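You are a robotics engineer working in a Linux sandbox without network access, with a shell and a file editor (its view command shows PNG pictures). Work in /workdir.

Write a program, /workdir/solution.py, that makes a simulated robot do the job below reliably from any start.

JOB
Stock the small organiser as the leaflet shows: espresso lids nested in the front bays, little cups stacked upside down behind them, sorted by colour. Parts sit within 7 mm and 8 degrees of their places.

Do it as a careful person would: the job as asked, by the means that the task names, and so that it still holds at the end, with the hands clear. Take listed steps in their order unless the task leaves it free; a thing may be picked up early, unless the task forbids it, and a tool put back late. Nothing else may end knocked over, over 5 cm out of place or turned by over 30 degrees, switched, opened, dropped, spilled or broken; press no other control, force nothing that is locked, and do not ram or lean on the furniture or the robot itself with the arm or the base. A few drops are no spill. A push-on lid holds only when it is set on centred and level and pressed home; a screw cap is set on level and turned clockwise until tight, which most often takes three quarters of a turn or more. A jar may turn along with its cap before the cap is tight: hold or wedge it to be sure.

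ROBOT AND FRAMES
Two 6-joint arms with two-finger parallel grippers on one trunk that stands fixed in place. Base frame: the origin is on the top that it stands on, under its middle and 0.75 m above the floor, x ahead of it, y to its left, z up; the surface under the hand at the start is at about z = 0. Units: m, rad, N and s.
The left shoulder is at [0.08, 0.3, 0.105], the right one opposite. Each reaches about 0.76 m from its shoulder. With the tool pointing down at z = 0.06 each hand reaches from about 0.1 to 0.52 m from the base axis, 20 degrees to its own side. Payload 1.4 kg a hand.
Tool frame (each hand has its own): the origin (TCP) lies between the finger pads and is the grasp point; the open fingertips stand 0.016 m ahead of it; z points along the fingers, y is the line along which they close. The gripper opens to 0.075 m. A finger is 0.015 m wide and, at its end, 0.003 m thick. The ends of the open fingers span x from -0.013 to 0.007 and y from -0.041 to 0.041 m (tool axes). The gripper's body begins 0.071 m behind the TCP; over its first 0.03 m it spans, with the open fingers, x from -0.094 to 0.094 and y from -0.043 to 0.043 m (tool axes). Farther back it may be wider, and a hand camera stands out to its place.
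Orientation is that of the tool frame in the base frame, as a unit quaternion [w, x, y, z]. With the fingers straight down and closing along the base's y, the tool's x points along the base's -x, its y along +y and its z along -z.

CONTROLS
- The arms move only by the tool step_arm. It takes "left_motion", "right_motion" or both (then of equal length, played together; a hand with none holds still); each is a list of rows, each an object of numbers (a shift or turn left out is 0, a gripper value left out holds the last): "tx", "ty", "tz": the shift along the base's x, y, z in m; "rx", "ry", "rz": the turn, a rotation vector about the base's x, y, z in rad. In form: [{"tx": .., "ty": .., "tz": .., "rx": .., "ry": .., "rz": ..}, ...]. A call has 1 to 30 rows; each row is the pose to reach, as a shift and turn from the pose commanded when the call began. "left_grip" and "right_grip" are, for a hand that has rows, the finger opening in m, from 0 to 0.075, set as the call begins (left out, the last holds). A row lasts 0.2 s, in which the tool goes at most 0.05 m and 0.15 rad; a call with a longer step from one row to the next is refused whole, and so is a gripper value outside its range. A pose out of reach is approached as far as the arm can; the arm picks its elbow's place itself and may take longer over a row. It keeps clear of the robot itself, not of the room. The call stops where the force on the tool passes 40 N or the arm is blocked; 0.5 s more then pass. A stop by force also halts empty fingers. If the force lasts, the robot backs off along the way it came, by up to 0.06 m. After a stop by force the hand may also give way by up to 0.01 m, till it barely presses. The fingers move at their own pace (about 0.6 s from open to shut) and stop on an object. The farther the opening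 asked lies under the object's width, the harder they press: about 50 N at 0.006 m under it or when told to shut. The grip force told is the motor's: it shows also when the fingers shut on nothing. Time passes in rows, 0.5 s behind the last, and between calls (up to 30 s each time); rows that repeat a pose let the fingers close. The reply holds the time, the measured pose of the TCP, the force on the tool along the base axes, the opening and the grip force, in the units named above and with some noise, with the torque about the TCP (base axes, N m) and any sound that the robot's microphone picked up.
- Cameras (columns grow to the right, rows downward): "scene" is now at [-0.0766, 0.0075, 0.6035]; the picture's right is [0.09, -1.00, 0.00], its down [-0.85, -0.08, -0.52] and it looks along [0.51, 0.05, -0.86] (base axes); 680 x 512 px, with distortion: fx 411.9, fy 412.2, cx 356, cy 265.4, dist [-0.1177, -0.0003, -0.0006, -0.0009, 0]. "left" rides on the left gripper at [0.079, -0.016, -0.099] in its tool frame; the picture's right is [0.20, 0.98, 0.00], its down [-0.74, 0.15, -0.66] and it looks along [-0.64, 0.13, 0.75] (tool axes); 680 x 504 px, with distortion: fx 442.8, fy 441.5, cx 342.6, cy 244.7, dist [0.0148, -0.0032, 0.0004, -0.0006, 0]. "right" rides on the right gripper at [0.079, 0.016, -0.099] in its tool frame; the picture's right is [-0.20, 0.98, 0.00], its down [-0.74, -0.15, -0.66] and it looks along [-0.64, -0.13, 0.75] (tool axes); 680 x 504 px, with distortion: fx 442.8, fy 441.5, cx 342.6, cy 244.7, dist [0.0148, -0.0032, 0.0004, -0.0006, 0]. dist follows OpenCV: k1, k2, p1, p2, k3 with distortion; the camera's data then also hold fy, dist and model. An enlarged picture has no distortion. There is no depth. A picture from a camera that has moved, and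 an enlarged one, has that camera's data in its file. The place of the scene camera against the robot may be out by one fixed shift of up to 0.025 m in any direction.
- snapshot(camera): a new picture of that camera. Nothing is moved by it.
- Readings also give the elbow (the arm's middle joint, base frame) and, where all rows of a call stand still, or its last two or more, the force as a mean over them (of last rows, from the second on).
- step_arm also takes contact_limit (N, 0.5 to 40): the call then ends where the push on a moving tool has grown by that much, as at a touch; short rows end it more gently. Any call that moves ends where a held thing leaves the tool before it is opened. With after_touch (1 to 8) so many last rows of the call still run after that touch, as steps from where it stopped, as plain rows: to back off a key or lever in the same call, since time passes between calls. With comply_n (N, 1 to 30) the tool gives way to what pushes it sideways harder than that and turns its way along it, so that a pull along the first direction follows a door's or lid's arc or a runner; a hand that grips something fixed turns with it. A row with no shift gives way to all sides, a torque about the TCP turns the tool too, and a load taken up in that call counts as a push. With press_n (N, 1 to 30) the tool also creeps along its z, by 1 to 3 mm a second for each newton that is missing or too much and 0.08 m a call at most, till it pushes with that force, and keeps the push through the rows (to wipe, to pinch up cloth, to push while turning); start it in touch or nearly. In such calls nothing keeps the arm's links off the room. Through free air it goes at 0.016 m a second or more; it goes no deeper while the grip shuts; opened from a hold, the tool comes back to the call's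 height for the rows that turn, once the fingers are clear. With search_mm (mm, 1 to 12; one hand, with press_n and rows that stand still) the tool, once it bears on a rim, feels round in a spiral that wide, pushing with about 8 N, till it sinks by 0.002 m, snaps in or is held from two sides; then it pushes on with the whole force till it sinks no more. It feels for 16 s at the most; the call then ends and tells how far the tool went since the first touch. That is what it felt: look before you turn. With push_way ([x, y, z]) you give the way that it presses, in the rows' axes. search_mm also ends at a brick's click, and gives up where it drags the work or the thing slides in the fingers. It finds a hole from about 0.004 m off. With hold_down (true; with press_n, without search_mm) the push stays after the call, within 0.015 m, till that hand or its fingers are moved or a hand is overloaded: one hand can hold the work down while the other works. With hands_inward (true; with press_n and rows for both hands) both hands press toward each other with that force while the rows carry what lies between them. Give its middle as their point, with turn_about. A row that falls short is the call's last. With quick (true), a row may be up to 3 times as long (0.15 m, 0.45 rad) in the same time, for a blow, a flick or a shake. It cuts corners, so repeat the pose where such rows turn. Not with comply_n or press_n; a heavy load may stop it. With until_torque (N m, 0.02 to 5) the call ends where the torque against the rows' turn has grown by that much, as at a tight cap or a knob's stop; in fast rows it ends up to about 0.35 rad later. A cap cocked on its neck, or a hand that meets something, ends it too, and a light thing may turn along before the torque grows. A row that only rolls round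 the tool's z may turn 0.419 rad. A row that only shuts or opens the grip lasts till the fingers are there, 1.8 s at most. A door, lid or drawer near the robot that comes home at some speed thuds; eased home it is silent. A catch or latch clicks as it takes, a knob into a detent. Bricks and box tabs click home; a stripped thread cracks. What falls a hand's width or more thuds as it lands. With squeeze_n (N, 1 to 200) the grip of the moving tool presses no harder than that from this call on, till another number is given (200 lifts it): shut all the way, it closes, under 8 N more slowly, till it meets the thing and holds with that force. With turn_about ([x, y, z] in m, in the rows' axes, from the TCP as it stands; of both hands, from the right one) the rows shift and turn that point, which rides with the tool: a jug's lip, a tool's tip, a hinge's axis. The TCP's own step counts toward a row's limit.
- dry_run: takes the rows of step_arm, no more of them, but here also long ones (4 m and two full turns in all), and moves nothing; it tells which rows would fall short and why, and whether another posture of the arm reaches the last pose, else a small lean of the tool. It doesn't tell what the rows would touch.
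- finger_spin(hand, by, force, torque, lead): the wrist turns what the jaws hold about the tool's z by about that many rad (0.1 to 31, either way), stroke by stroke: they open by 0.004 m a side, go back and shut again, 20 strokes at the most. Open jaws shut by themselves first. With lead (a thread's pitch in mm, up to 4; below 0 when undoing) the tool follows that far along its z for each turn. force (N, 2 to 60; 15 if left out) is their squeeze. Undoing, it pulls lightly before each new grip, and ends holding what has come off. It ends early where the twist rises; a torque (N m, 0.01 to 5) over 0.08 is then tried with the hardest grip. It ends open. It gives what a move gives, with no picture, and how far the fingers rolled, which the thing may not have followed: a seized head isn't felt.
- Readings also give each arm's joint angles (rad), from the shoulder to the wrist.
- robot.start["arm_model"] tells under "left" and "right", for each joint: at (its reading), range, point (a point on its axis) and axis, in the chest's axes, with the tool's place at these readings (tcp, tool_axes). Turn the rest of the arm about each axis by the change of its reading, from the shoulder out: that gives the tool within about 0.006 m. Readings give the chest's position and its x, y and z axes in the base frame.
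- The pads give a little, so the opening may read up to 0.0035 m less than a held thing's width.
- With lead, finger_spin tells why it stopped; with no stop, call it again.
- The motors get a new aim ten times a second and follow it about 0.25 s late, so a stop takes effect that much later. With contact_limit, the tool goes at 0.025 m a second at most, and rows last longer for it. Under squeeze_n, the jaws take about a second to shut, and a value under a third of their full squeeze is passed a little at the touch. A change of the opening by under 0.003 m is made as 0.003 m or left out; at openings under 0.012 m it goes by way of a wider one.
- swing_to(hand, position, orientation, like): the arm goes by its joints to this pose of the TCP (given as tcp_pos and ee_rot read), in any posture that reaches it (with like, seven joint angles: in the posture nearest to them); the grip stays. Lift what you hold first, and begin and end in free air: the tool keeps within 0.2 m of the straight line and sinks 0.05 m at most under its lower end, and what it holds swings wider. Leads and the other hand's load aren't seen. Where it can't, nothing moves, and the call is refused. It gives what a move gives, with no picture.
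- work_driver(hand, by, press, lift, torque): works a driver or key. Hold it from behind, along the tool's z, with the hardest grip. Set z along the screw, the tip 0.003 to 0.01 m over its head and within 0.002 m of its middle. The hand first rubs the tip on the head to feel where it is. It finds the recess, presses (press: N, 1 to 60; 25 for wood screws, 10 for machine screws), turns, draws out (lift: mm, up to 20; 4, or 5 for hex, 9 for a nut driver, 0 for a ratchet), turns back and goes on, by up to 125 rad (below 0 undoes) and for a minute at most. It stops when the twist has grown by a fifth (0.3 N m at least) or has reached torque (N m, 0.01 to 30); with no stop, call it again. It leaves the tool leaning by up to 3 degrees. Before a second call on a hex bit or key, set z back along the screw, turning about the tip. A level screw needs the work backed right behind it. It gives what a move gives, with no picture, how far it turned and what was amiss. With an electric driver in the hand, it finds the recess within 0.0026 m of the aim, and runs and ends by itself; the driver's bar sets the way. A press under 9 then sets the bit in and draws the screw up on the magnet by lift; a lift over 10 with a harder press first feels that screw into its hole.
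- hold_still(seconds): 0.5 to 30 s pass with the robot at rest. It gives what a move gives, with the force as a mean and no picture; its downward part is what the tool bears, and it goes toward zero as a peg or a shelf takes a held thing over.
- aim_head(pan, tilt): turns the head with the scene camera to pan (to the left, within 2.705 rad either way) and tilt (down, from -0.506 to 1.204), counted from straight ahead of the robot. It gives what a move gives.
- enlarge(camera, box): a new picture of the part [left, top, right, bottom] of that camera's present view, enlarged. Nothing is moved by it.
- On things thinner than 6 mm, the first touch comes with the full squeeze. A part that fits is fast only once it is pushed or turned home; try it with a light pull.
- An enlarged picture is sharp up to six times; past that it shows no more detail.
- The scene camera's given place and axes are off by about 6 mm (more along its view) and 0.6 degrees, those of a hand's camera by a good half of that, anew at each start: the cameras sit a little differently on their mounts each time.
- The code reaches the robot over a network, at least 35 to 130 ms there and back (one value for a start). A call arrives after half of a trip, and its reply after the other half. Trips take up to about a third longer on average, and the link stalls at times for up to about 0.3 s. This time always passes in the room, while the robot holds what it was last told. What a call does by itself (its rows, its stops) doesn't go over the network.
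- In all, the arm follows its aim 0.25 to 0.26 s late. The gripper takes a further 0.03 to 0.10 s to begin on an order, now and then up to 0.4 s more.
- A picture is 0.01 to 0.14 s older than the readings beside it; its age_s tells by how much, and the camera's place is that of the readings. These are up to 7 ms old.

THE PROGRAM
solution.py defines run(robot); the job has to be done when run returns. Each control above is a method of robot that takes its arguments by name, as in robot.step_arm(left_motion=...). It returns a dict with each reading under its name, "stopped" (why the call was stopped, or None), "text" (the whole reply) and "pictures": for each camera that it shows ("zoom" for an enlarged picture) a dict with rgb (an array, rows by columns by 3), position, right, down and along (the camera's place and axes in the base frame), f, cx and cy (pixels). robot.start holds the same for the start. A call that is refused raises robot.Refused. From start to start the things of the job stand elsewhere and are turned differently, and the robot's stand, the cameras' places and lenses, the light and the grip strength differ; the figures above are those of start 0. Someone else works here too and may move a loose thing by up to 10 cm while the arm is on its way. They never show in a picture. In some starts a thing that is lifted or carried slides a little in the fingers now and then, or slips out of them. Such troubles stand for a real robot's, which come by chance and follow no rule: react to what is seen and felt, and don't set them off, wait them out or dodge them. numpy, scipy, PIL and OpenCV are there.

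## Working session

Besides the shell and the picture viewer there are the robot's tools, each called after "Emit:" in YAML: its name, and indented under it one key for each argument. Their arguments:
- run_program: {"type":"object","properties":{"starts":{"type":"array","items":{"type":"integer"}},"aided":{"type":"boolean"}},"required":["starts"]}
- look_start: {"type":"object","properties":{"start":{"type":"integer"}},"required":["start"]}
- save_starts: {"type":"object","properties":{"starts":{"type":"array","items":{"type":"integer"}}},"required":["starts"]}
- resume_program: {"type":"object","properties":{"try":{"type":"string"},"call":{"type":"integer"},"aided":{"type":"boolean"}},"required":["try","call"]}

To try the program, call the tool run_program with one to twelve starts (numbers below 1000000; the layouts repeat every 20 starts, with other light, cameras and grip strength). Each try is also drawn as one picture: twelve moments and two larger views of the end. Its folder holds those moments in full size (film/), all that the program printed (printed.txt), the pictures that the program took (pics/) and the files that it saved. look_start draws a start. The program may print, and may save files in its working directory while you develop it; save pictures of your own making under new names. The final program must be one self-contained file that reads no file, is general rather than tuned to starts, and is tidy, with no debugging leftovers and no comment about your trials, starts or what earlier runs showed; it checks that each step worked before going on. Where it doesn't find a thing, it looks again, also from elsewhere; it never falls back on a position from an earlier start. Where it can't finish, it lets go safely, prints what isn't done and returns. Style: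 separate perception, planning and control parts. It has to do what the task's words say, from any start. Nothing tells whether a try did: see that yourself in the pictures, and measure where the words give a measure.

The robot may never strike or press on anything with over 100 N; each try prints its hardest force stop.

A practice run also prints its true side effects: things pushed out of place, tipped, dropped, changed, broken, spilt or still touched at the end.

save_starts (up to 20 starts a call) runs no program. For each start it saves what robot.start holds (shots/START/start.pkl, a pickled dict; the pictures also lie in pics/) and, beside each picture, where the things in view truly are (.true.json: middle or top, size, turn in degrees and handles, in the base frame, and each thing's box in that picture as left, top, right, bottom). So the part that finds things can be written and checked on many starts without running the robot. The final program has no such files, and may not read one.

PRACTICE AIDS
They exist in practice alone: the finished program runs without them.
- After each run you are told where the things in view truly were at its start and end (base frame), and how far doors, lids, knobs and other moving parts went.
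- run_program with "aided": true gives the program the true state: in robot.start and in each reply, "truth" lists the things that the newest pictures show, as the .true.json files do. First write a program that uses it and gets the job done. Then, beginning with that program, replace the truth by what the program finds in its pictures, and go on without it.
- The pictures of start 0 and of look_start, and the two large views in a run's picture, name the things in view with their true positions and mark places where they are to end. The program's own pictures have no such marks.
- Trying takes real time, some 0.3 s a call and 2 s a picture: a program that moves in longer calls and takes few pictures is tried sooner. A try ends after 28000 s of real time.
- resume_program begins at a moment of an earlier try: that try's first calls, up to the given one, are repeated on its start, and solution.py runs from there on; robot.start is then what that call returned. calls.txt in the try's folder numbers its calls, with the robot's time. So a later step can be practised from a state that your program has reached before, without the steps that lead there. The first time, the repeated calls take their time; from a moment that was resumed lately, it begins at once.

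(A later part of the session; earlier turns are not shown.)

```bash
cd /workdir && ls runs | tail -5 && cat runs/022_start49/printed.txt && wc -l src/* && cat runs/022_start49/dev.txt | cut -c1-260 | tail -80
```

```text
019_start60
019_start61
020_start1
021_start1
022_start49
Trying again, because the left arm stopped: stopped in row 1 (left hand): the held thing left the tool; the commanded pose is now the measured one.
Drawing back again, because the white lid is not in the hand.
Trying again, because the white lid is not in the hand.
Trying again, because none of the white lids can be found or reached.
Trying again, because none of the white lids can be found or reached.
Trying again, because none of the white lids can be found or reached.
Trying again, because none of the white lids can be found or reached.
Trying again, because none of the white lids can be found or reached.
Trying again, because none of the white lids can be found or reached.
Trying again, because none of the white lids can be found or reached.
Not done: 1 of the white lids not in place.
    91 src/a_base.py
   267 src/b_shapes.py
   185 src/c_edges.py
   109 src/d_parts.py
   402 src/e_survey.py
   141 src/f_arm_model.py
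   347 src/g_planner.py
   186 src/h_control.py
   305 src/i_job.py
  2033 total
      TRUE cup [-2.3 -2.5] z 40 yaw 181 tilt 0 
      TRUE cup [-3.3 -0.5] z 40 yaw 1 tilt 0 
      TRUE cup [-3.3 -0.5] z 28 yaw 181 tilt 0 
      TRUE lid [-1.7  0.5] z 6 yaw 1 tilt 0 
      TRUE lid [-1.7  1.5] z 11 yaw 0 tilt 0 
      TRUE lid [-2.7  1.5] z 21 yaw 1 tilt 0 
      TRUE lid [-2.7  1.5] z 16 yaw 0 tilt 0 
      TRUE TIPPED {'name': 'espresso lid', 'centre': [0.157, -0.116, 0.008], 'size': [0.065, 0.065, 0.015], 'yaw': 132.0, 'tilt': 180, 'foot_top_z': [0.0, 0.015]} 
      TRUE lid [0.3 1.5] z 6 yaw 0 tilt 0 
      TRUE lid [0.3 0.5] z 11 yaw 0 tilt 0
277 t1320 !! Trying again, because none of the white lids can be found or reached.
279 t1320 insp s0.77 v1.00 [ 0. -0. -0.  0. -0. -0.]
280 t1320 fallen s0.16 v1.00 {'shape': 'lid', 'spot': array([0.2, 0. , 0. ]), 'at': array([ 0.2, -0. ,  0. ]), 'tilt': 89, 'low': 12}
281 t1320 fallen s0.73 v1.00 {'shape': 'lid', 'spot': array([ 0.3, -0. ,  0. ]), 'at': array([ 0.3, -0. ,  0. ]), 'tilt': 5, 'low': -3}
282 t1320 fallen s0.53 v1.00 {'shape': 'lid', 'spot': array([0.7, 0.4, 0. ]), 'at': array([0.6, 0.4, 0. ]), 'tilt': 83, 'low': 7}
282 t1320 survey org [340.4 -88.4] -0.5 loose 0 all True 
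      TRUE cup [-2.3 -2.5] z 28 yaw 1 tilt 0 
      TRUE cup [-2.3 -2.5] z 40 yaw 181 tilt 0 
      TRUE cup [-3.3 -0.5] z 40 yaw 1 tilt 0 
      TRUE cup [-3.3 -0.5] z 28 yaw 181 tilt 0 
      TRUE lid [-1.7  1.5] z 11 yaw 0 tilt 0 
      TRUE lid [-2.7  1.5] z 21 yaw 1 tilt 0 
      TRUE lid [-2.7  1.5] z 16 yaw 0 tilt 0 
      TRUE TIPPED {'name': 'espresso lid', 'centre': [0.157, -0.116, 0.008], 'size': [0.065, 0.065, 0.015], 'yaw': 132.0, 'tilt': 180, 'foot_top_z': [0.0, 0.015]} 
      TRUE lid [0.3 1.5] z 6 yaw 0 tilt 0 
      TRUE lid [0.3 0.5] z 11 yaw 0 tilt 0
282 t1320 !! Trying again, because none of the white lids can be found or reached.
284 t1320 insp s0.77 v1.00 [ 0. -0. -0.  0. -0. -0.]
285 t1320 fallen s0.16 v1.00 {'shape': 'lid', 'spot': array([0.2, 0. , 0. ]), 'at': array([0.2, 0. , 0. ]), 'tilt': 90, 'low': 1}
286 t1320 fallen s0.72 v1.00 {'shape': 'lid', 'spot': array([ 0.3, -0. ,  0. ]), 'at': array([ 0.3, -0. ,  0. ]), 'tilt': 5, 'low': -3}
287 t1320 fallen s0.46 v1.00 {'shape': 'lid', 'spot': array([0.7, 0.4, 0. ]), 'at': array([0.7, 0.4, 0. ]), 'tilt': 84, 'low': 8}
288 t1320 fallen s0.78 v1.00 {'shape': 'lid', 'spot': array([ 0.3, -0.1,  0. ]), 'at': array([ 0.3, -0.1, -0. ]), 'tilt': 3, 'low': -17}
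288 t1320 survey org [340.4 -88.4] -0.5 loose 0 all True 
      TRUE cup [-2.3 -2.5] z 28 yaw 1 tilt 0 
      TRUE cup [-2.3 -2.5] z 40 yaw 181 tilt 0 
      TRUE cup [-3.3 -0.5] z 40 yaw 1 tilt 0 
      TRUE cup [-3.3 -0.5] z 28 yaw 181 tilt 0 
      TRUE lid [-1.7  0.5] z 6 yaw 1 tilt 0 
      TRUE lid [-1.7  1.5] z 11 yaw 0 tilt 0 
      TRUE lid [-2.7  1.5] z 21 yaw 1 tilt 0 
      TRUE lid [-2.7  1.5] z 16 yaw 0 tilt 0 
      TRUE TIPPED {'name': 'espresso lid', 'centre': [0.157, -0.116, 0.008], 'size': [0.065, 0.065, 0.015], 'yaw': 132.0, 'tilt': 180, 'foot_top_z': [0.0, 0.015]} 
      TRUE lid [0.3 1.5] z 6 yaw 0 tilt 0 
      TRUE lid [0.3 0.5] z 11 yaw 0 tilt 0
288 t1320 !! Trying again, because none of the white lids can be found or reached.
290 t1320 insp s0.77 v1.00 [ 0. -0. -0.  0. -0. -0.]
291 t1320 fallen s0.17 v1.00 {'shape': 'lid', 'spot': array([0.2, 0. , 0. ]), 'at': array([ 0.2, -0. ,  0. ]), 'tilt': 90, 'low': -6}
292 t1320 fallen s0.72 v1.00 {'shape': 'lid', 'spot': array([ 0.3, -0. ,  0. ]), 'at': array([ 0.3, -0. ,  0. ]), 'tilt': 5, 'low': -3}
293 t1320 fallen s0.46 v1.00 {'shape': 'lid', 'spot': array([0.7, 0.4, 0. ]), 'at': array([0.7, 0.4, 0. ]), 'tilt': 99, 'low': 6}
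294 t1320 fallen s0.79 v1.00 {'shape': 'lid', 'spot': array([ 0.3, -0.1,  0. ]), 'at': array([ 0.3, -0.1, -0. ]), 'tilt': 3, 'low': -18}
294 t1320 survey org [340.4 -88.4] -0.5 loose 0 all True 
      TRUE cup [-2.3 -2.5] z 28 yaw 1 tilt 0 
      TRUE cup [-2.3 -2.5] z 40 yaw 181 tilt 0 
      TRUE cup [-3.3 -0.5] z 40 yaw 1 tilt 0 
      TRUE cup [-3.3 -0.5] z 28 yaw 181 tilt 0 
      TRUE lid [-1.7  0.5] z 6 yaw 1 tilt 0 
      TRUE lid [-1.7  1.5] z 11 yaw 0 tilt 0 
      TRUE lid [-2.7  1.5] z 21 yaw 1 tilt 0 
      TRUE lid [-2.7  1.5] z 16 yaw 0 tilt 0 
      TRUE TIPPED {'name': 'espresso lid', 'centre': [0.157, -0.116, 0.008], 'size': [0.065, 0.065, 0.015], 'yaw': 132.0, 'tilt': 180, 'foot_top_z': [0.0, 0.015]} 
      TRUE lid [0.3 1.5] z 6 yaw 0 tilt 0 
      TRUE lid [0.3 0.5] z 11 yaw 0 tilt 0
294 t1320 !! Trying again, because none of the white lids can be found or reached.
296 t1320 insp s0.77 v1.00 [ 0. -0. -0.  0. -0. -0.]
297 t1320 fallen s0.17 v1.00 {'shape': 'lid', 'spot': array([0.2, 0. , 0. ]), 'at': array([0.1, 0. , 0. ]), 'tilt': 87, 'low': -6}
298 t1320 fallen s0.72 v1.00 {'shape': 'lid', 'spot': array([ 0.3, -0. ,  0. ]), 'at': array([ 0.3, -0. ,  0. ]), 'tilt': 5, 'low': -3}
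299 t1320 fallen s0.52 v1.00 {'shape': 'lid', 'spot': array([0.7, 0.4, 0. ]), 'at': array([0.6, 0.4, 0. ]), 'tilt': 83, 'low': 5}
299 t1320 survey org [340.4 -88.4] -0.5 loose 0 all True 
      TRUE cup [-2.3 -2.5] z 28 yaw 1 tilt 0 
      TRUE cup [-2.3 -2.5] z 40 yaw 181 tilt 0 
      TRUE cup [-3.3 -0.5] z 40 yaw 1 tilt 0 
      TRUE cup [-3.3 -0.5] z 28 yaw 181 tilt 0 
      TRUE lid [-1.7  1.5] z 11 yaw 0 tilt 0 
      TRUE lid [-2.7  1.5] z 21 yaw 1 tilt 0 
      TRUE lid [-2.7  1.5] z 16 yaw 0 tilt 0 
      TRUE TIPPED {'name': 'espresso lid', 'centre': [0.157, -0.116, 0.008], 'size': [0.065, 0.065, 0.015], 'yaw': 132.0, 'tilt': 180, 'foot_top_z': [0.0, 0.015]} 
      TRUE lid [0.3 1.5] z 6 yaw 0 tilt 0 
      TRUE lid [0.3 0.5] z 11 yaw 0 tilt 0
299 t1320 !! Trying again, because none of the white lids can be found or reached.
299 t1320 !! Not done: 1 of the white lids not in place.
```

```bash
cd /workdir && cat src/a_base* src/b_shapes* src/c_edges*
```

```text
"""Stocks the small organiser with espresso cups and lids as its leaflet shows.

Perception fits the outlines of known shapes to the edges in the pictures.
Planning chooses the hand, the grasp and the way for each part.
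Control moves the arms, and the job at the end of the file ties the three together.
"""
import itertools
from dataclasses import dataclass

import cv2
import numpy as np
from scipy import ndimage
from scipy.spatial.transform import Rotation

MM = 0.001
DEG = np.pi / 180
UP = np.array([0.0, 0.0, 1.0])
HANDS = ("left", "right")


# =============================================================================
# Poses (4 x 4 matrices)
# =============================================================================

def make_pose(position=(0, 0, 0), rotation=None):
    pose = np.eye(4)
    pose[:3, 3] = position
    if rotation is not None:
        pose[:3, :3] = rotation
    return pose


def turn(vector):
    return cv2.Rodrigues(np.asarray(vector, float))[0]


def turn_vector(rotation):
    return Rotation.from_matrix(rotation).as_rotvec()


def upright(position, yaw=0.0):
    return make_pose(position, turn(yaw * UP))


def inverse(pose):
    return make_pose(-pose[:3, :3].T @ pose[:3, 3], pose[:3, :3].T)


def apply(pose, points):
    """Points carried by a pose; with a stack of poses, one result for each."""
    points = np.asarray(points, float)
    if pose.ndim == 3 and points.ndim == 2:
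        return points @ pose[:, :3, :3].transpose(0, 2, 1) + pose[:, None, :3, 3]
    return points @ np.swapaxes(pose[..., :3, :3], -1, -2) + pose[..., :3, 3]


def moved(pose, step):
    """The pose shifted by step[:3] and turned about its own origin by step[3:]."""
    return make_pose(pose[:3, 3] + step[:3], turn(step[3:]) @ pose[:3, :3])


def shifted(pose, shift):
    return make_pose(pose[:3, 3] + shift, pose[:3, :3])


def spun(pose, angle):
    """The pose turned about its own z."""
    return pose @ upright((0, 0, 0), angle)


def difference(goal, pose):
    """The step that moves pose to goal."""
    return np.r_[goal[:3, 3] - pose[:3, 3], turn_vector(goal[:3, :3] @ pose[:3, :3].T)]


def yaw_of(pose):
    return np.arctan2(pose[1, 0] - pose[0, 1], pose[0, 0] + pose[1, 1])


def angle_between(a, b):
    return np.arctan2(np.linalg.norm(np.cross(a, b)), np.dot(a, b))


def wrap(angle, period=2 * np.pi):
    return (angle + period / 2) % period - period / 2


def ring(radius, height, angles):
    return np.c_[radius * np.cos(angles), radius * np.sin(angles), np.full(len(angles), height)]


# =============================================================================
# Shapes of the things (each has its origin in the middle of its foot)
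# =============================================================================

def sample_lines(lines, pitch):
    """Evenly spaced points on straight lines, with the lines' directions."""
    points, tangents = [], []
    for a, b in lines:
        a, b = np.asarray(a, float), np.asarray(b, float)
        length = np.linalg.norm(b - a)
        count = max(int(length / pitch), 1)
        points.append(a + np.outer((np.arange(count) + 0.5) / count, b - a))
        tangents.append(np.tile((b - a) / length, (count, 1)))
    return np.vstack(points), np.vstack(tangents)


@dataclass(frozen=True)
class RoundShape:
    """A hollow thing like a cut cone that stands on the short, slightly wider rim of its mouth."""
    name: str
    radius: float        # of the rim
    rim_height: float
    cone_radius: float   # of the cone where it leaves the rim
    top_radius: float
    height: float
    face_radius: float   # of the crease that runs round the top face
    pitch: float         # from one to the next in a stack
    play: float          # how far beside the one below it still drops into place
    period: float        # the turn after which it looks the same again

    def outline(self, eye):
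        """The edges to be seen from eye: points and their directions."""
        facing, distance = np.arctan2(eye[1], eye[0]), np.hypot(eye[0], eye[1]) + 1e-9
        slope = (self.cone_radius - self.top_radius) / (self.height - self.rim_height)
        flank = np.arccos(np.clip((self.top_radius - slope * (eye[2] - self.height)) / distance, -1, 1))
        skirt = np.arccos(np.clip(self.radius / distance, -1, 1))
        angles = wrap(np.linspace(0, 2 * np.pi, 96, endpoint=False) + 0.01)
        side = np.abs(angles)
        if eye[2] > 0:
            arcs = [(self.radius, 0.0, angles[side < skirt]),
                    (self.radius, self.rim_height, angles[(side > skirt) & (side < flank)]),
                    (self.top_radius, self.height, angles[side > flank]),
                    (self.face_radius, self.height, angles[side < flank][::2])]
        else:
            floor = ring(self.face_radius, self.height, facing + angles)
            at_mouth = floor + (eye - floor) * self.height / (self.height - eye[2])
            arcs = [(self.radius, 0.0, angles),
                    (self.radius, self.rim_height, angles[(side > flank) & (side < skirt)]),
                    (self.top_radius, self.height, angles[side < flank]),
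                    (self.face_radius, self.height, angles[np.linalg.norm(at_mouth, axis=1) < self.cone_radius][::2])]
        points = [ring(r, z, facing + a) for r, z, a in arcs]
        tangents = [ring(1, 0, facing + a + np.pi / 2) for _, _, a in arcs]
        if 0.1 * np.pi < flank < 0.9 * np.pi:
            ends = np.array([facing - flank, facing + flank])
            lines = zip(ring(self.cone_radius, self.rim_height, ends), ring(self.top_radius, self.height, ends))
            flanks = sample_lines(lines, 2.5 * MM)
            points.append(flanks[0])
            tangents.append(flanks[1])
        return np.vstack(points), np.vstack(tangents)

    def hull(self):
        angles = np.linspace(0, 2 * np.pi, 24, endpoint=False)
        return np.vstack([ring(self.radius, 0, angles), ring(self.radius, self.rim_height, angles),
                          ring(self.top_radius, self.height, angles)])

    def distance(self, points):
        """About how far points lie outside it."""
        x, y, z = np.moveaxis(points, -1, 0)
        radius = np.interp(z, (0, self.height), (self.radius, self.top_radius))
        return np.maximum.reduce([np.hypot(x, y) - radius, z - self.height, -z])


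@dataclass(frozen=True)
class SqueezedShape:
    """A round shape that a grip has put out of shape by the matrix warp."""
    whole: RoundShape
    warp: np.ndarray

    def outline(self, eye):
        points, tangents = self.whole.outline(np.linalg.solve(self.warp, eye))
        return points @ self.warp.T, tangents @ self.warp.T


@dataclass(frozen=True)
class CrownShape:
    """What shows of a round shape that stands in a bay."""
    whole: RoundShape

    def outline(self, eye):
        points, tangents = self.whole.outline(eye)
        upper = points[:, 2] > 7.4 * MM
        return points[upper], tangents[upper]


@dataclass(frozen=True)
class OrganiserShape:
    """The organiser: x runs from its low front to its high back, y to the left."""
    half_depth: float = 78.3 * MM
    half_width: float = 100.5 * MM
    foot: float = 2.5 * MM
    front_height: float = 35.1 * MM
    height: float = 66.1 * MM
    knee: float = 19.7 * MM
    notch_height: float = 18.9 * MM
    notch_from: float = 28.1 * MM
    notch_to: float = 71.8 * MM
    wall: float = 3.0 * MM
    cross_height: float = 48.0 * MM    # of the wall between the front and the back bays
    middle_drop: float = 3.0 * MM      # of the wall between the left and the right bays, below the sides

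    def outline(self, eye):
        a, b, low, high = self.half_depth, self.half_width, self.front_height, self.height
        inner = b - self.wall
        lines = [((x, -inner, high), (x, inner, high)) for x in (a, a - self.wall)]
        front = [(0, low), (self.notch_from, low), (self.notch_from, self.notch_height),
                 (self.notch_to, self.notch_height), (self.notch_to, low), (inner, low)]
        for s in (-1, 1):
            edges = [[(-a, s * y, z) for y, z in front]]
            edges += [[(-a, s * y, low), (self.knee, s * y, high), (a, s * y, high)] for y in (b, inner)]
            half = s * self.wall / 2
            edges += [[(x, half, z - self.middle_drop) for x, z in ((-a, low), (self.knee, high), (a, high))],
                      [(half, y, self.cross_height) for y in (-inner, inner)]]
            for edge in edges:
                lines += zip(edge, edge[1:])
            if s * eye[1] > b + 0.02:
                lines.append(((-a, s * b, self.foot), (a, s * b, self.foot)))
            if s * eye[1] > b or eye[0] > a:
                lines.append(((a, s * b, self.foot), (a, s * b, high)))
            if eye[0] < -a:
                lines += [((-a, s * y, self.foot), (-a, s * y, low)) for y in (b, inner)]
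        if eye[0] < -a - 0.02:
            lines.append(((-a, -b, self.foot), (-a, b, self.foot)))
        return sample_lines(lines, 3 * MM)

    def hull(self):
        a, b = self.half_depth, self.half_width
        side = [(-a, 0), (a, 0), (a, self.height), (self.knee, self.height), (-a, self.front_height)]
        return np.array([(x, y, z) for x, z in side for y in (-b, b)])

    def distance(self, points):
        """About how far points lie outside it, if it were solid."""
        x, y, z = np.moveaxis(points, -1, 0)
        top = np.interp(x, (-self.half_depth, self.knee), (self.front_height, self.height))
        return np.maximum.reduce([np.abs(x) - self.half_depth, np.abs(y) - self.half_width, z - top])


@dataclass(frozen=True)
class BigOrganiserShape(OrganiserShape):
    """The big organiser, which is only in the way. Tall cups stand in its back bays."""
    half_depth: float = 145 * MM
    half_width: float = 127 * MM
    front_height: float = 54 * MM
    height: float = 136 * MM
    knee: float = 36 * MM
    cups: tuple = ((91 * MM, -70 * MM), (91 * MM, 70 * MM))
    cup_radius: float = 45 * MM
    cup_top: float = 240 * MM

    def outline(self, eye):
        a, b, near = self.half_depth, self.half_width, np.copysign(self.half_width, eye[1])
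        edges = [[(-a, y, self.front_height), (self.knee, y, self.height), (a, y, self.height)] for y in (-b, b)]
        edges += [[(-a, near, self.front_height), (-a, near, self.foot), (a, near, self.foot), (a, near, self.height)],
                  [(-a, -b, self.foot), (-a, b, self.foot)]]
        return sample_lines([line for edge in edges for line in zip(edge, edge[1:])], 5 * MM)

    def cup_hulls(self):
        angles = np.linspace(0, 2 * np.pi, 12, endpoint=False)
        return [np.vstack([ring(self.cup_radius, z, angles) for z in (self.height, self.cup_top)]) + (x, y, 0)
                for x, y in self.cups]

    def distance(self, points):
        to_axes = np.linalg.norm(points[..., None, :2] - self.cups, axis=-1).min(-1)
        return np.minimum(super().distance(points), np.maximum(to_axes - self.cup_radius, points[..., 2] - self.cup_top))


@dataclass(frozen=True)
class BoardShape:
    """The board with the leaflet on it, which leans back along x."""
    half_width: float = 211 * MM
    length: float = 305 * MM
    lean: float = 30 * DEG
    plan_view: tuple = (-194 * MM, -53 * MM, 4 * MM, 119 * MM)    # the leaflet's dark square

    def _corners(self, right, left, low, high):
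        return np.array([(up * np.sin(self.lean), y, up * np.cos(self.lean))
                         for y, up in ((right, low), (left, low), (left, high), (right, high))])

    def outline(self, eye):
        frames = self.hull(), self._corners(*self.plan_view)
        return sample_lines([line for frame in frames for line in zip(frame, np.roll(frame, 1, 0))], 7 * MM)

    def hull(self):
        return self._corners(-self.half_width, self.half_width, 0, self.length)

    def distance(self, points):
        x, y, z = np.moveaxis(points, -1, 0)
        return np.maximum(np.abs(y) - self.half_width, z * np.sin(self.lean) - x * np.cos(self.lean))


@dataclass(frozen=True)
class FingersShape:
    """The two fingers in the tool frame, at an opening of gap."""
    gap: float

    # One finger's outline as its hand camera sees it (mm; y counts outward from the pad).
    EDGES = (((6.2, 2.5, 13.5), (6.4, 7.0, -13.0)), ((6.4, 7.0, -13.0), (6.7, 12.3, -26.2)),
             ((-6.0, 0, 15.1), (-23.0, 0, -5.0)), ((-23.0, 0, -5.0), (-34.7, 0, -30.0)),
             ((5.0, 0, 15.3), (-6.0, 0, 15.1)), ((5.0, 0, 15.3), (5.0, 1.2, 15.3)))
    # Two convex pieces that hold the finger.
    PIECES = (((7, 0, 16), (7, 2.6, 16), (-6, 0, 16), (-6, 2.6, 16), (7, 7, -13), (7, 0, -13), (-23, 0, -5),
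               (-27, 0, -13), (-20, 7, -13)),
              ((7, 7, -13), (7, 0, -13), (-27, 0, -13), (-20, 7, -13), (8, 0, -60), (8, 25, -60),
               (-48, 0, -60), (-48, 25, -60), (-35, 0, -30)))

    def _both(self, points):
        points = np.array(points) * MM + (0, self.gap / 2, 0)
        return [points, points * (1, -1, 1)]

    def outline(self, eye):
        return sample_lines(np.vstack(self._both(self.EDGES)), 2 * MM)

    def hulls(self):
        rail = np.array(list(itertools.product((22, -50), (-75, 75), (-68, -90)))) * MM
        return [hull for piece in self.PIECES for hull in self._both(piece)] + [rail]


LID = RoundShape("lid", *np.array([32.5, 4.0, 31.3, 27.2, 14.8, 26.0, 5.5, 1.0]) * MM, period=2 * np.pi)
CUP = RoundShape("cup", *np.array([30.9, 2.2, 30.4, 22.5, 62.0, 22.1, 12.0, 3.0]) * MM, period=np.pi)
ORGANISER = OrganiserShape()
BIG_ORGANISER = BigOrganiserShape()
BOARD = BoardShape()


# The marks by which a part's turn is told: the lid's sip hole, and the cup's print
# (degrees round the axis and mm above the rim; it repeats after half a turn).
SIP_HOLE_AT = 19.8 * MM
SIP_HOLE_HALF_SIZE = (4.8 * MM, 2.3 * MM)
CUP_PATCH = (127, 8, 165, 24)
CUP_SPRIG = (((78, 49), (99, 42), (82, 44)), ((47, 36), (70, 43), (64, 37)), ((73, 36), (98, 28), (80, 29)),
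             ((47, 22), (69, 29), (63, 23)), ((72, 22), (97, 14), (79, 15)), ((47, 8), (70, 16), (64, 9)),
             ((73, 55), (77, 45), (77, 39), (66, 10), (77, 39), (77, 45)))


@dataclass(frozen=True)
class Bay:
    """One step of the leaflet: so many parts of one shape and colour, stacked at a place in the organiser."""
    shape: RoundShape
    colour: str
    count: int
    floor: tuple    # its middle

    def seat(self, level):
        return make_pose(self.floor + level * self.shape.pitch * UP)

    def own(self, parts):
        return [part for part in parts if part.shape is self.shape and part.colour == self.colour]

    def __str__(self):
        return f"{self.colour} {self.shape.name}s"


ALLOWED_SHIFT, ALLOWED_TURN = 7 * MM, 8 * DEG
BAY_HALF_SIZE = np.array([36.8, 48.0]) * MM
LEAFLET = (Bay(CUP, "white", 2, (38.3 * MM, 49.5 * MM, 28 * MM)), Bay(CUP, "brown", 2, (38.3 * MM, -49.5 * MM, 28 * MM)),
           Bay(LID, "black", 4, (-38.3 * MM, -49.5 * MM, 6 * MM)), Bay(LID, "white", 3, (-38.3 * MM, 49.5 * MM, 6 * MM)))


# =============================================================================
# Perception: pictures, and outlines fitted to their edges
# =============================================================================

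class View:
    """A picture with its lens and the pose of its camera."""

    def __init__(self, picture, pose=None):
        self.rgb = np.asarray(picture["rgb"], np.float32)
        self.height, self.width = self.rgb.shape[:2]
        self.focal = np.array([picture["f"], picture.get("fy", picture["f"])])
        self.centre = np.array([picture["cx"], picture["cy"]])
        self.bend = picture["dist"][0] if "dist" in picture else 0.0
        if pose is None:
            axes = np.c_[picture["right"], picture["down"], picture["along"]]
            pose = make_pose(picture["position"], Rotation.from_matrix(axes).as_matrix())
        self.pose = pose
        self.smooth = cv2.GaussianBlur(self.rgb, (0, 0), 1.0)
        self.open = np.zeros((self.height, self.width), np.uint8)
        self.open[3:-3, 3:-3] = 1
        self._edge_maps = {}

    @property
    def eye(self):
        return self.pose[:3, 3]

    def project(self, points):
        local = (np.asarray(points) - self.eye) @ self.pose[:3, :3]
        flat = local[..., :2] / np.maximum(local[..., 2:], 0.005)
        square = np.minimum((flat ** 2).sum(-1, keepdims=True), 2.0)
        return flat * (1 + self.bend * square) * self.focal + self.centre

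    def pixel_size(self, point):
        """Metres to a pixel at this point."""
        return max((point - self.eye) @ self.pose[:3, 2], 0.03) / self.focal[0]

    def silhouette(self, points, margin):
        """A mask of the pixels behind the convex hull of these points."""
        depth, mask = (points - self.eye) @ self.pose[:3, 2] - 0.02, np.zeros_like(self.open)
        front, behind = depth > 0, depth <= 0
        if not front.any():
            return mask > 0
        shares = depth[front, None] / (depth[front, None] - depth[behind])
        cut = points[front, None] + shares[..., None] * (points[behind] - points[front, None])
        pixels = self.project(np.vstack([points[front], cut.reshape(-1, 3)]))
        hull = cv2.convexHull(np.clip(pixels, -20000, 20000).astype(np.int32))
        cv2.fillConvexPoly(mask, hull, 1)
        return cv2.polylines(mask, [hull], True, 1, 2 * margin) > 0

    def cover(self, points, margin=4):
        self.open[self.silhouette(points, margin)] = 0

    def shows(self, pixels):
        u = np.clip(np.rint(pixels[..., 0]), 0, self.width - 1).astype(int)
        v = np.clip(np.rint(pixels[..., 1]), 0, self.height - 1).astype(int)
        return self.open[v, u] > 0

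    def read(self, pixels, image=None):
        """Interpolates the image at a grid (rows x columns x 2) of pixels."""
        image = self.smooth if image is None else image
        return cv2.remap(image, pixels.astype(np.float32), None, cv2.INTER_LINEAR,
                         borderMode=cv2.BORDER_REPLICATE)

    def edge_map(self, blur):
        """Edge strength and doubled edge angle as a vector in each pixel, widened by blur."""
        if blur not in self._edge_maps:
            gx = cv2.Sobel(self.smooth, cv2.CV_32F, 1, 0, scale=1 / 8)
            gy = cv2.Sobel(self.smooth, cv2.CV_32F, 0, 1, scale=1 / 8)
            xx, yy, xy = (gx * gx).mean(2), (gy * gy).mean(2), (gx * gy).mean(2)
            field = np.dstack([xx - yy, 2 * xy]) / (xx + yy + 3.0 ** 2)[..., None]
            self._edge_maps[blur] = cv2.GaussianBlur(field * self.open[..., None], (0, 0), blur)
        return self._edge_maps[blur]


def outline_in(view, shape, pose):
    """The shape's outline as this view would show it: points, their pixels and pixel normals."""
    points, tangents = shape.outline(apply(inverse(pose), view.eye))
    points, tangents = apply(pose, points), tangents @ pose[:3, :3].T
    pixels = view.project(points)
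    along = view.project(points + 1e-4 * tangents) - pixels
    along /= np.linalg.norm(along, axis=1, keepdims=True) + 1e-12
    return points, pixels, np.c_[along[:, 1], -along[:, 0]]


def edges_across(view, pixels, normals, reach):
    """The edges met along each normal within reach pixels: their offsets and strengths (0 to 1)."""
    steps = np.arange(-reach - 2, reach + 3)
    tangents = np.c_[-normals[:, 1], normals[:, 0]]
    line = pixels[:, None] + steps[None, :, None] * normals[:, None]
    sides = [view.read(line + s * tangents[:, None]) for s in (-3, -1, 1, 3)]
    profile = sum(sides) / 4
    slope = np.sqrt(((profile[:, 2:] - profile[:, :-2]) ** 2).mean(2)) / 2
    lengthwise = np.sqrt(((sides[3] - sides[0]) ** 2).mean(2))[:, 2:-2] / 6
    before, middle, after = slope[:, :-2], slope[:, 1:-1], slope[:, 2:]
    peak = (middle > before) & (middle >= after) & view.shows(line[:, 2:-2])
    offsets = steps[2:-2] + np.where(peak, 0.5 * (before - after) / np.minimum(
        before - 2 * middle + after, -1e-6), 0)
    strength = middle ** 2 / (middle ** 2 + 2.0 ** 2 + 4 * lengthwise ** 2)
    return offsets, strength * peak


@dataclass
class Fit:
    pose: np.ndarray
    support: float      # how well edges back the part of the outline that is in view, 0 to 1
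    seen: float         # the share of the outline that is in view
    spread: np.ndarray  # covariance of the pose

    @property
    def merit(self):
        return self.support * self.seen ** 0.5


def belief(shift, tilt, yaw=None, height=None):
    """The covariance of a pose, from its standard deviations."""
    yaw = tilt if yaw is None else yaw
    height = shift if height is None else height
    return np.diag(np.array([shift, shift, height, tilt, tilt, yaw]) ** 2)


def fit_outline(view, shape, pose, spread, start=None, widths=(5, 3, 2, 1.3, 1.0, 0.8)):
    """Draws the outline onto the nearest edges, from a prior pose with the given covariance."""
    prior, pose = pose, pose if start is None else start
    stiffness = np.linalg.inv(spread)
    for width in widths:
        points, pixels, normals = outline_in(view, shape, pose)
        shown = view.shows(pixels)
        if shown.sum() < 12:
            return Fit(prior, 0.0, 0.0, spread)
        points, pixels, normals = points[shown], pixels[shown], normals[shown]
        offsets, strength = edges_across(view, pixels, normals, int(3 * width) + 1)
        push = np.stack([((view.project(points + 1e-4 * axis) - pixels) * normals).sum(1) / 1e-4
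                         for axis in np.eye(3)], 1)
        jacobian = np.c_[push, np.cross(points - pose[:3, 3], push)]
        step, to_prior = np.zeros(6), difference(prior, pose)
        for _ in range(5):
            nearness = strength * np.exp(-0.5 * ((offsets - (jacobian @ step)[:, None]) / width) ** 2)
            total = nearness.sum(1) + 1e-9
            weight = total / (total + 0.2) / (2 * width) ** 2
            aim = (nearness * offsets).sum(1) / total
            information = jacobian.T @ (jacobian * weight[:, None]) + stiffness
            step = np.linalg.solve(information, jacobian.T @ (weight * aim) + stiffness @ to_prior)
        pose = moved(pose, step)
    nearness = strength * np.exp(-0.5 * ((offsets - (jacobian @ step)[:, None]) / 1.2) ** 2)
    return Fit(pose, float(nearness.max(1).mean()), float(shown.mean()), np.linalg.inv(information))


def score_shifts(view, shape, pose, shifts, blur, count=90):
    """How well the picture's edges follow the outline at each of many shifts of the pose."""
    points, _, normals = outline_in(view, shape, pose)
    chosen = np.linspace(0, len(points) - 1, min(count, len(points))).astype(int)
    points, normals = points[chosen], normals[chosen]
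    doubled = np.c_[normals[:, 0] ** 2 - normals[:, 1] ** 2, 2 * normals[:, 0] * normals[:, 1]]
    pixels = view.project(points[None] + shifts[:, None])
    agreement = (view.read(pixels, view.edge_map(blur)) * doubled).sum(2)
    shown = view.shows(pixels)
    return (agreement * shown).sum(1) / np.sqrt(len(points) * np.maximum(shown.sum(1), 1))


def likely_fits(view, shape, pose, spread, reach, depth=0.0, turns=((0, 0, 0),), tries=4):
    """Fits within reach across the line of sight and within depth along it, starting from these turns."""
    sight = pose[:3, 3] - view.eye
    sight /= np.linalg.norm(sight)
    across = np.cross(sight, view.pose[:3, 0])
    across /= np.linalg.norm(across)
    pitch = max(4 * view.pixel_size(pose[:3, 3]), reach / 20)
    flat = pitch * np.arange(-int(reach / pitch), int(reach / pitch) + 1)
    deep = np.linspace(-depth, depth, 2 * int(np.ceil(depth / 0.008)) + 1)
    grid = np.stack(np.meshgrid(flat, flat, deep, indexing="ij"), -1)
    shifts = grid @ np.array([across, np.cross(sight, across), sight])
    starts = []
    for vector in turns:
        turned = pose @ make_pose(rotation=turn(vector))
        scores = score_shifts(view, shape, turned, shifts.reshape(-1, 3), 3).reshape(grid.shape[:3])
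        peaks = scores >= ndimage.maximum_filter(scores, (3, 3, 1))
        starts += [(s, turned, shift) for s, shift in zip(scores[peaks], shifts[peaks])]
    starts.sort(key=lambda start: -start[0])
    return [fit_outline(view, shape, pose, spread, shifted(turned, shift)) for _, turned, shift in starts[:tries]]


def search_outline(*arguments, **options):
    """The best of the likely fits."""
    return max(likely_fits(*arguments, **options), key=lambda fit: fit.merit)
```

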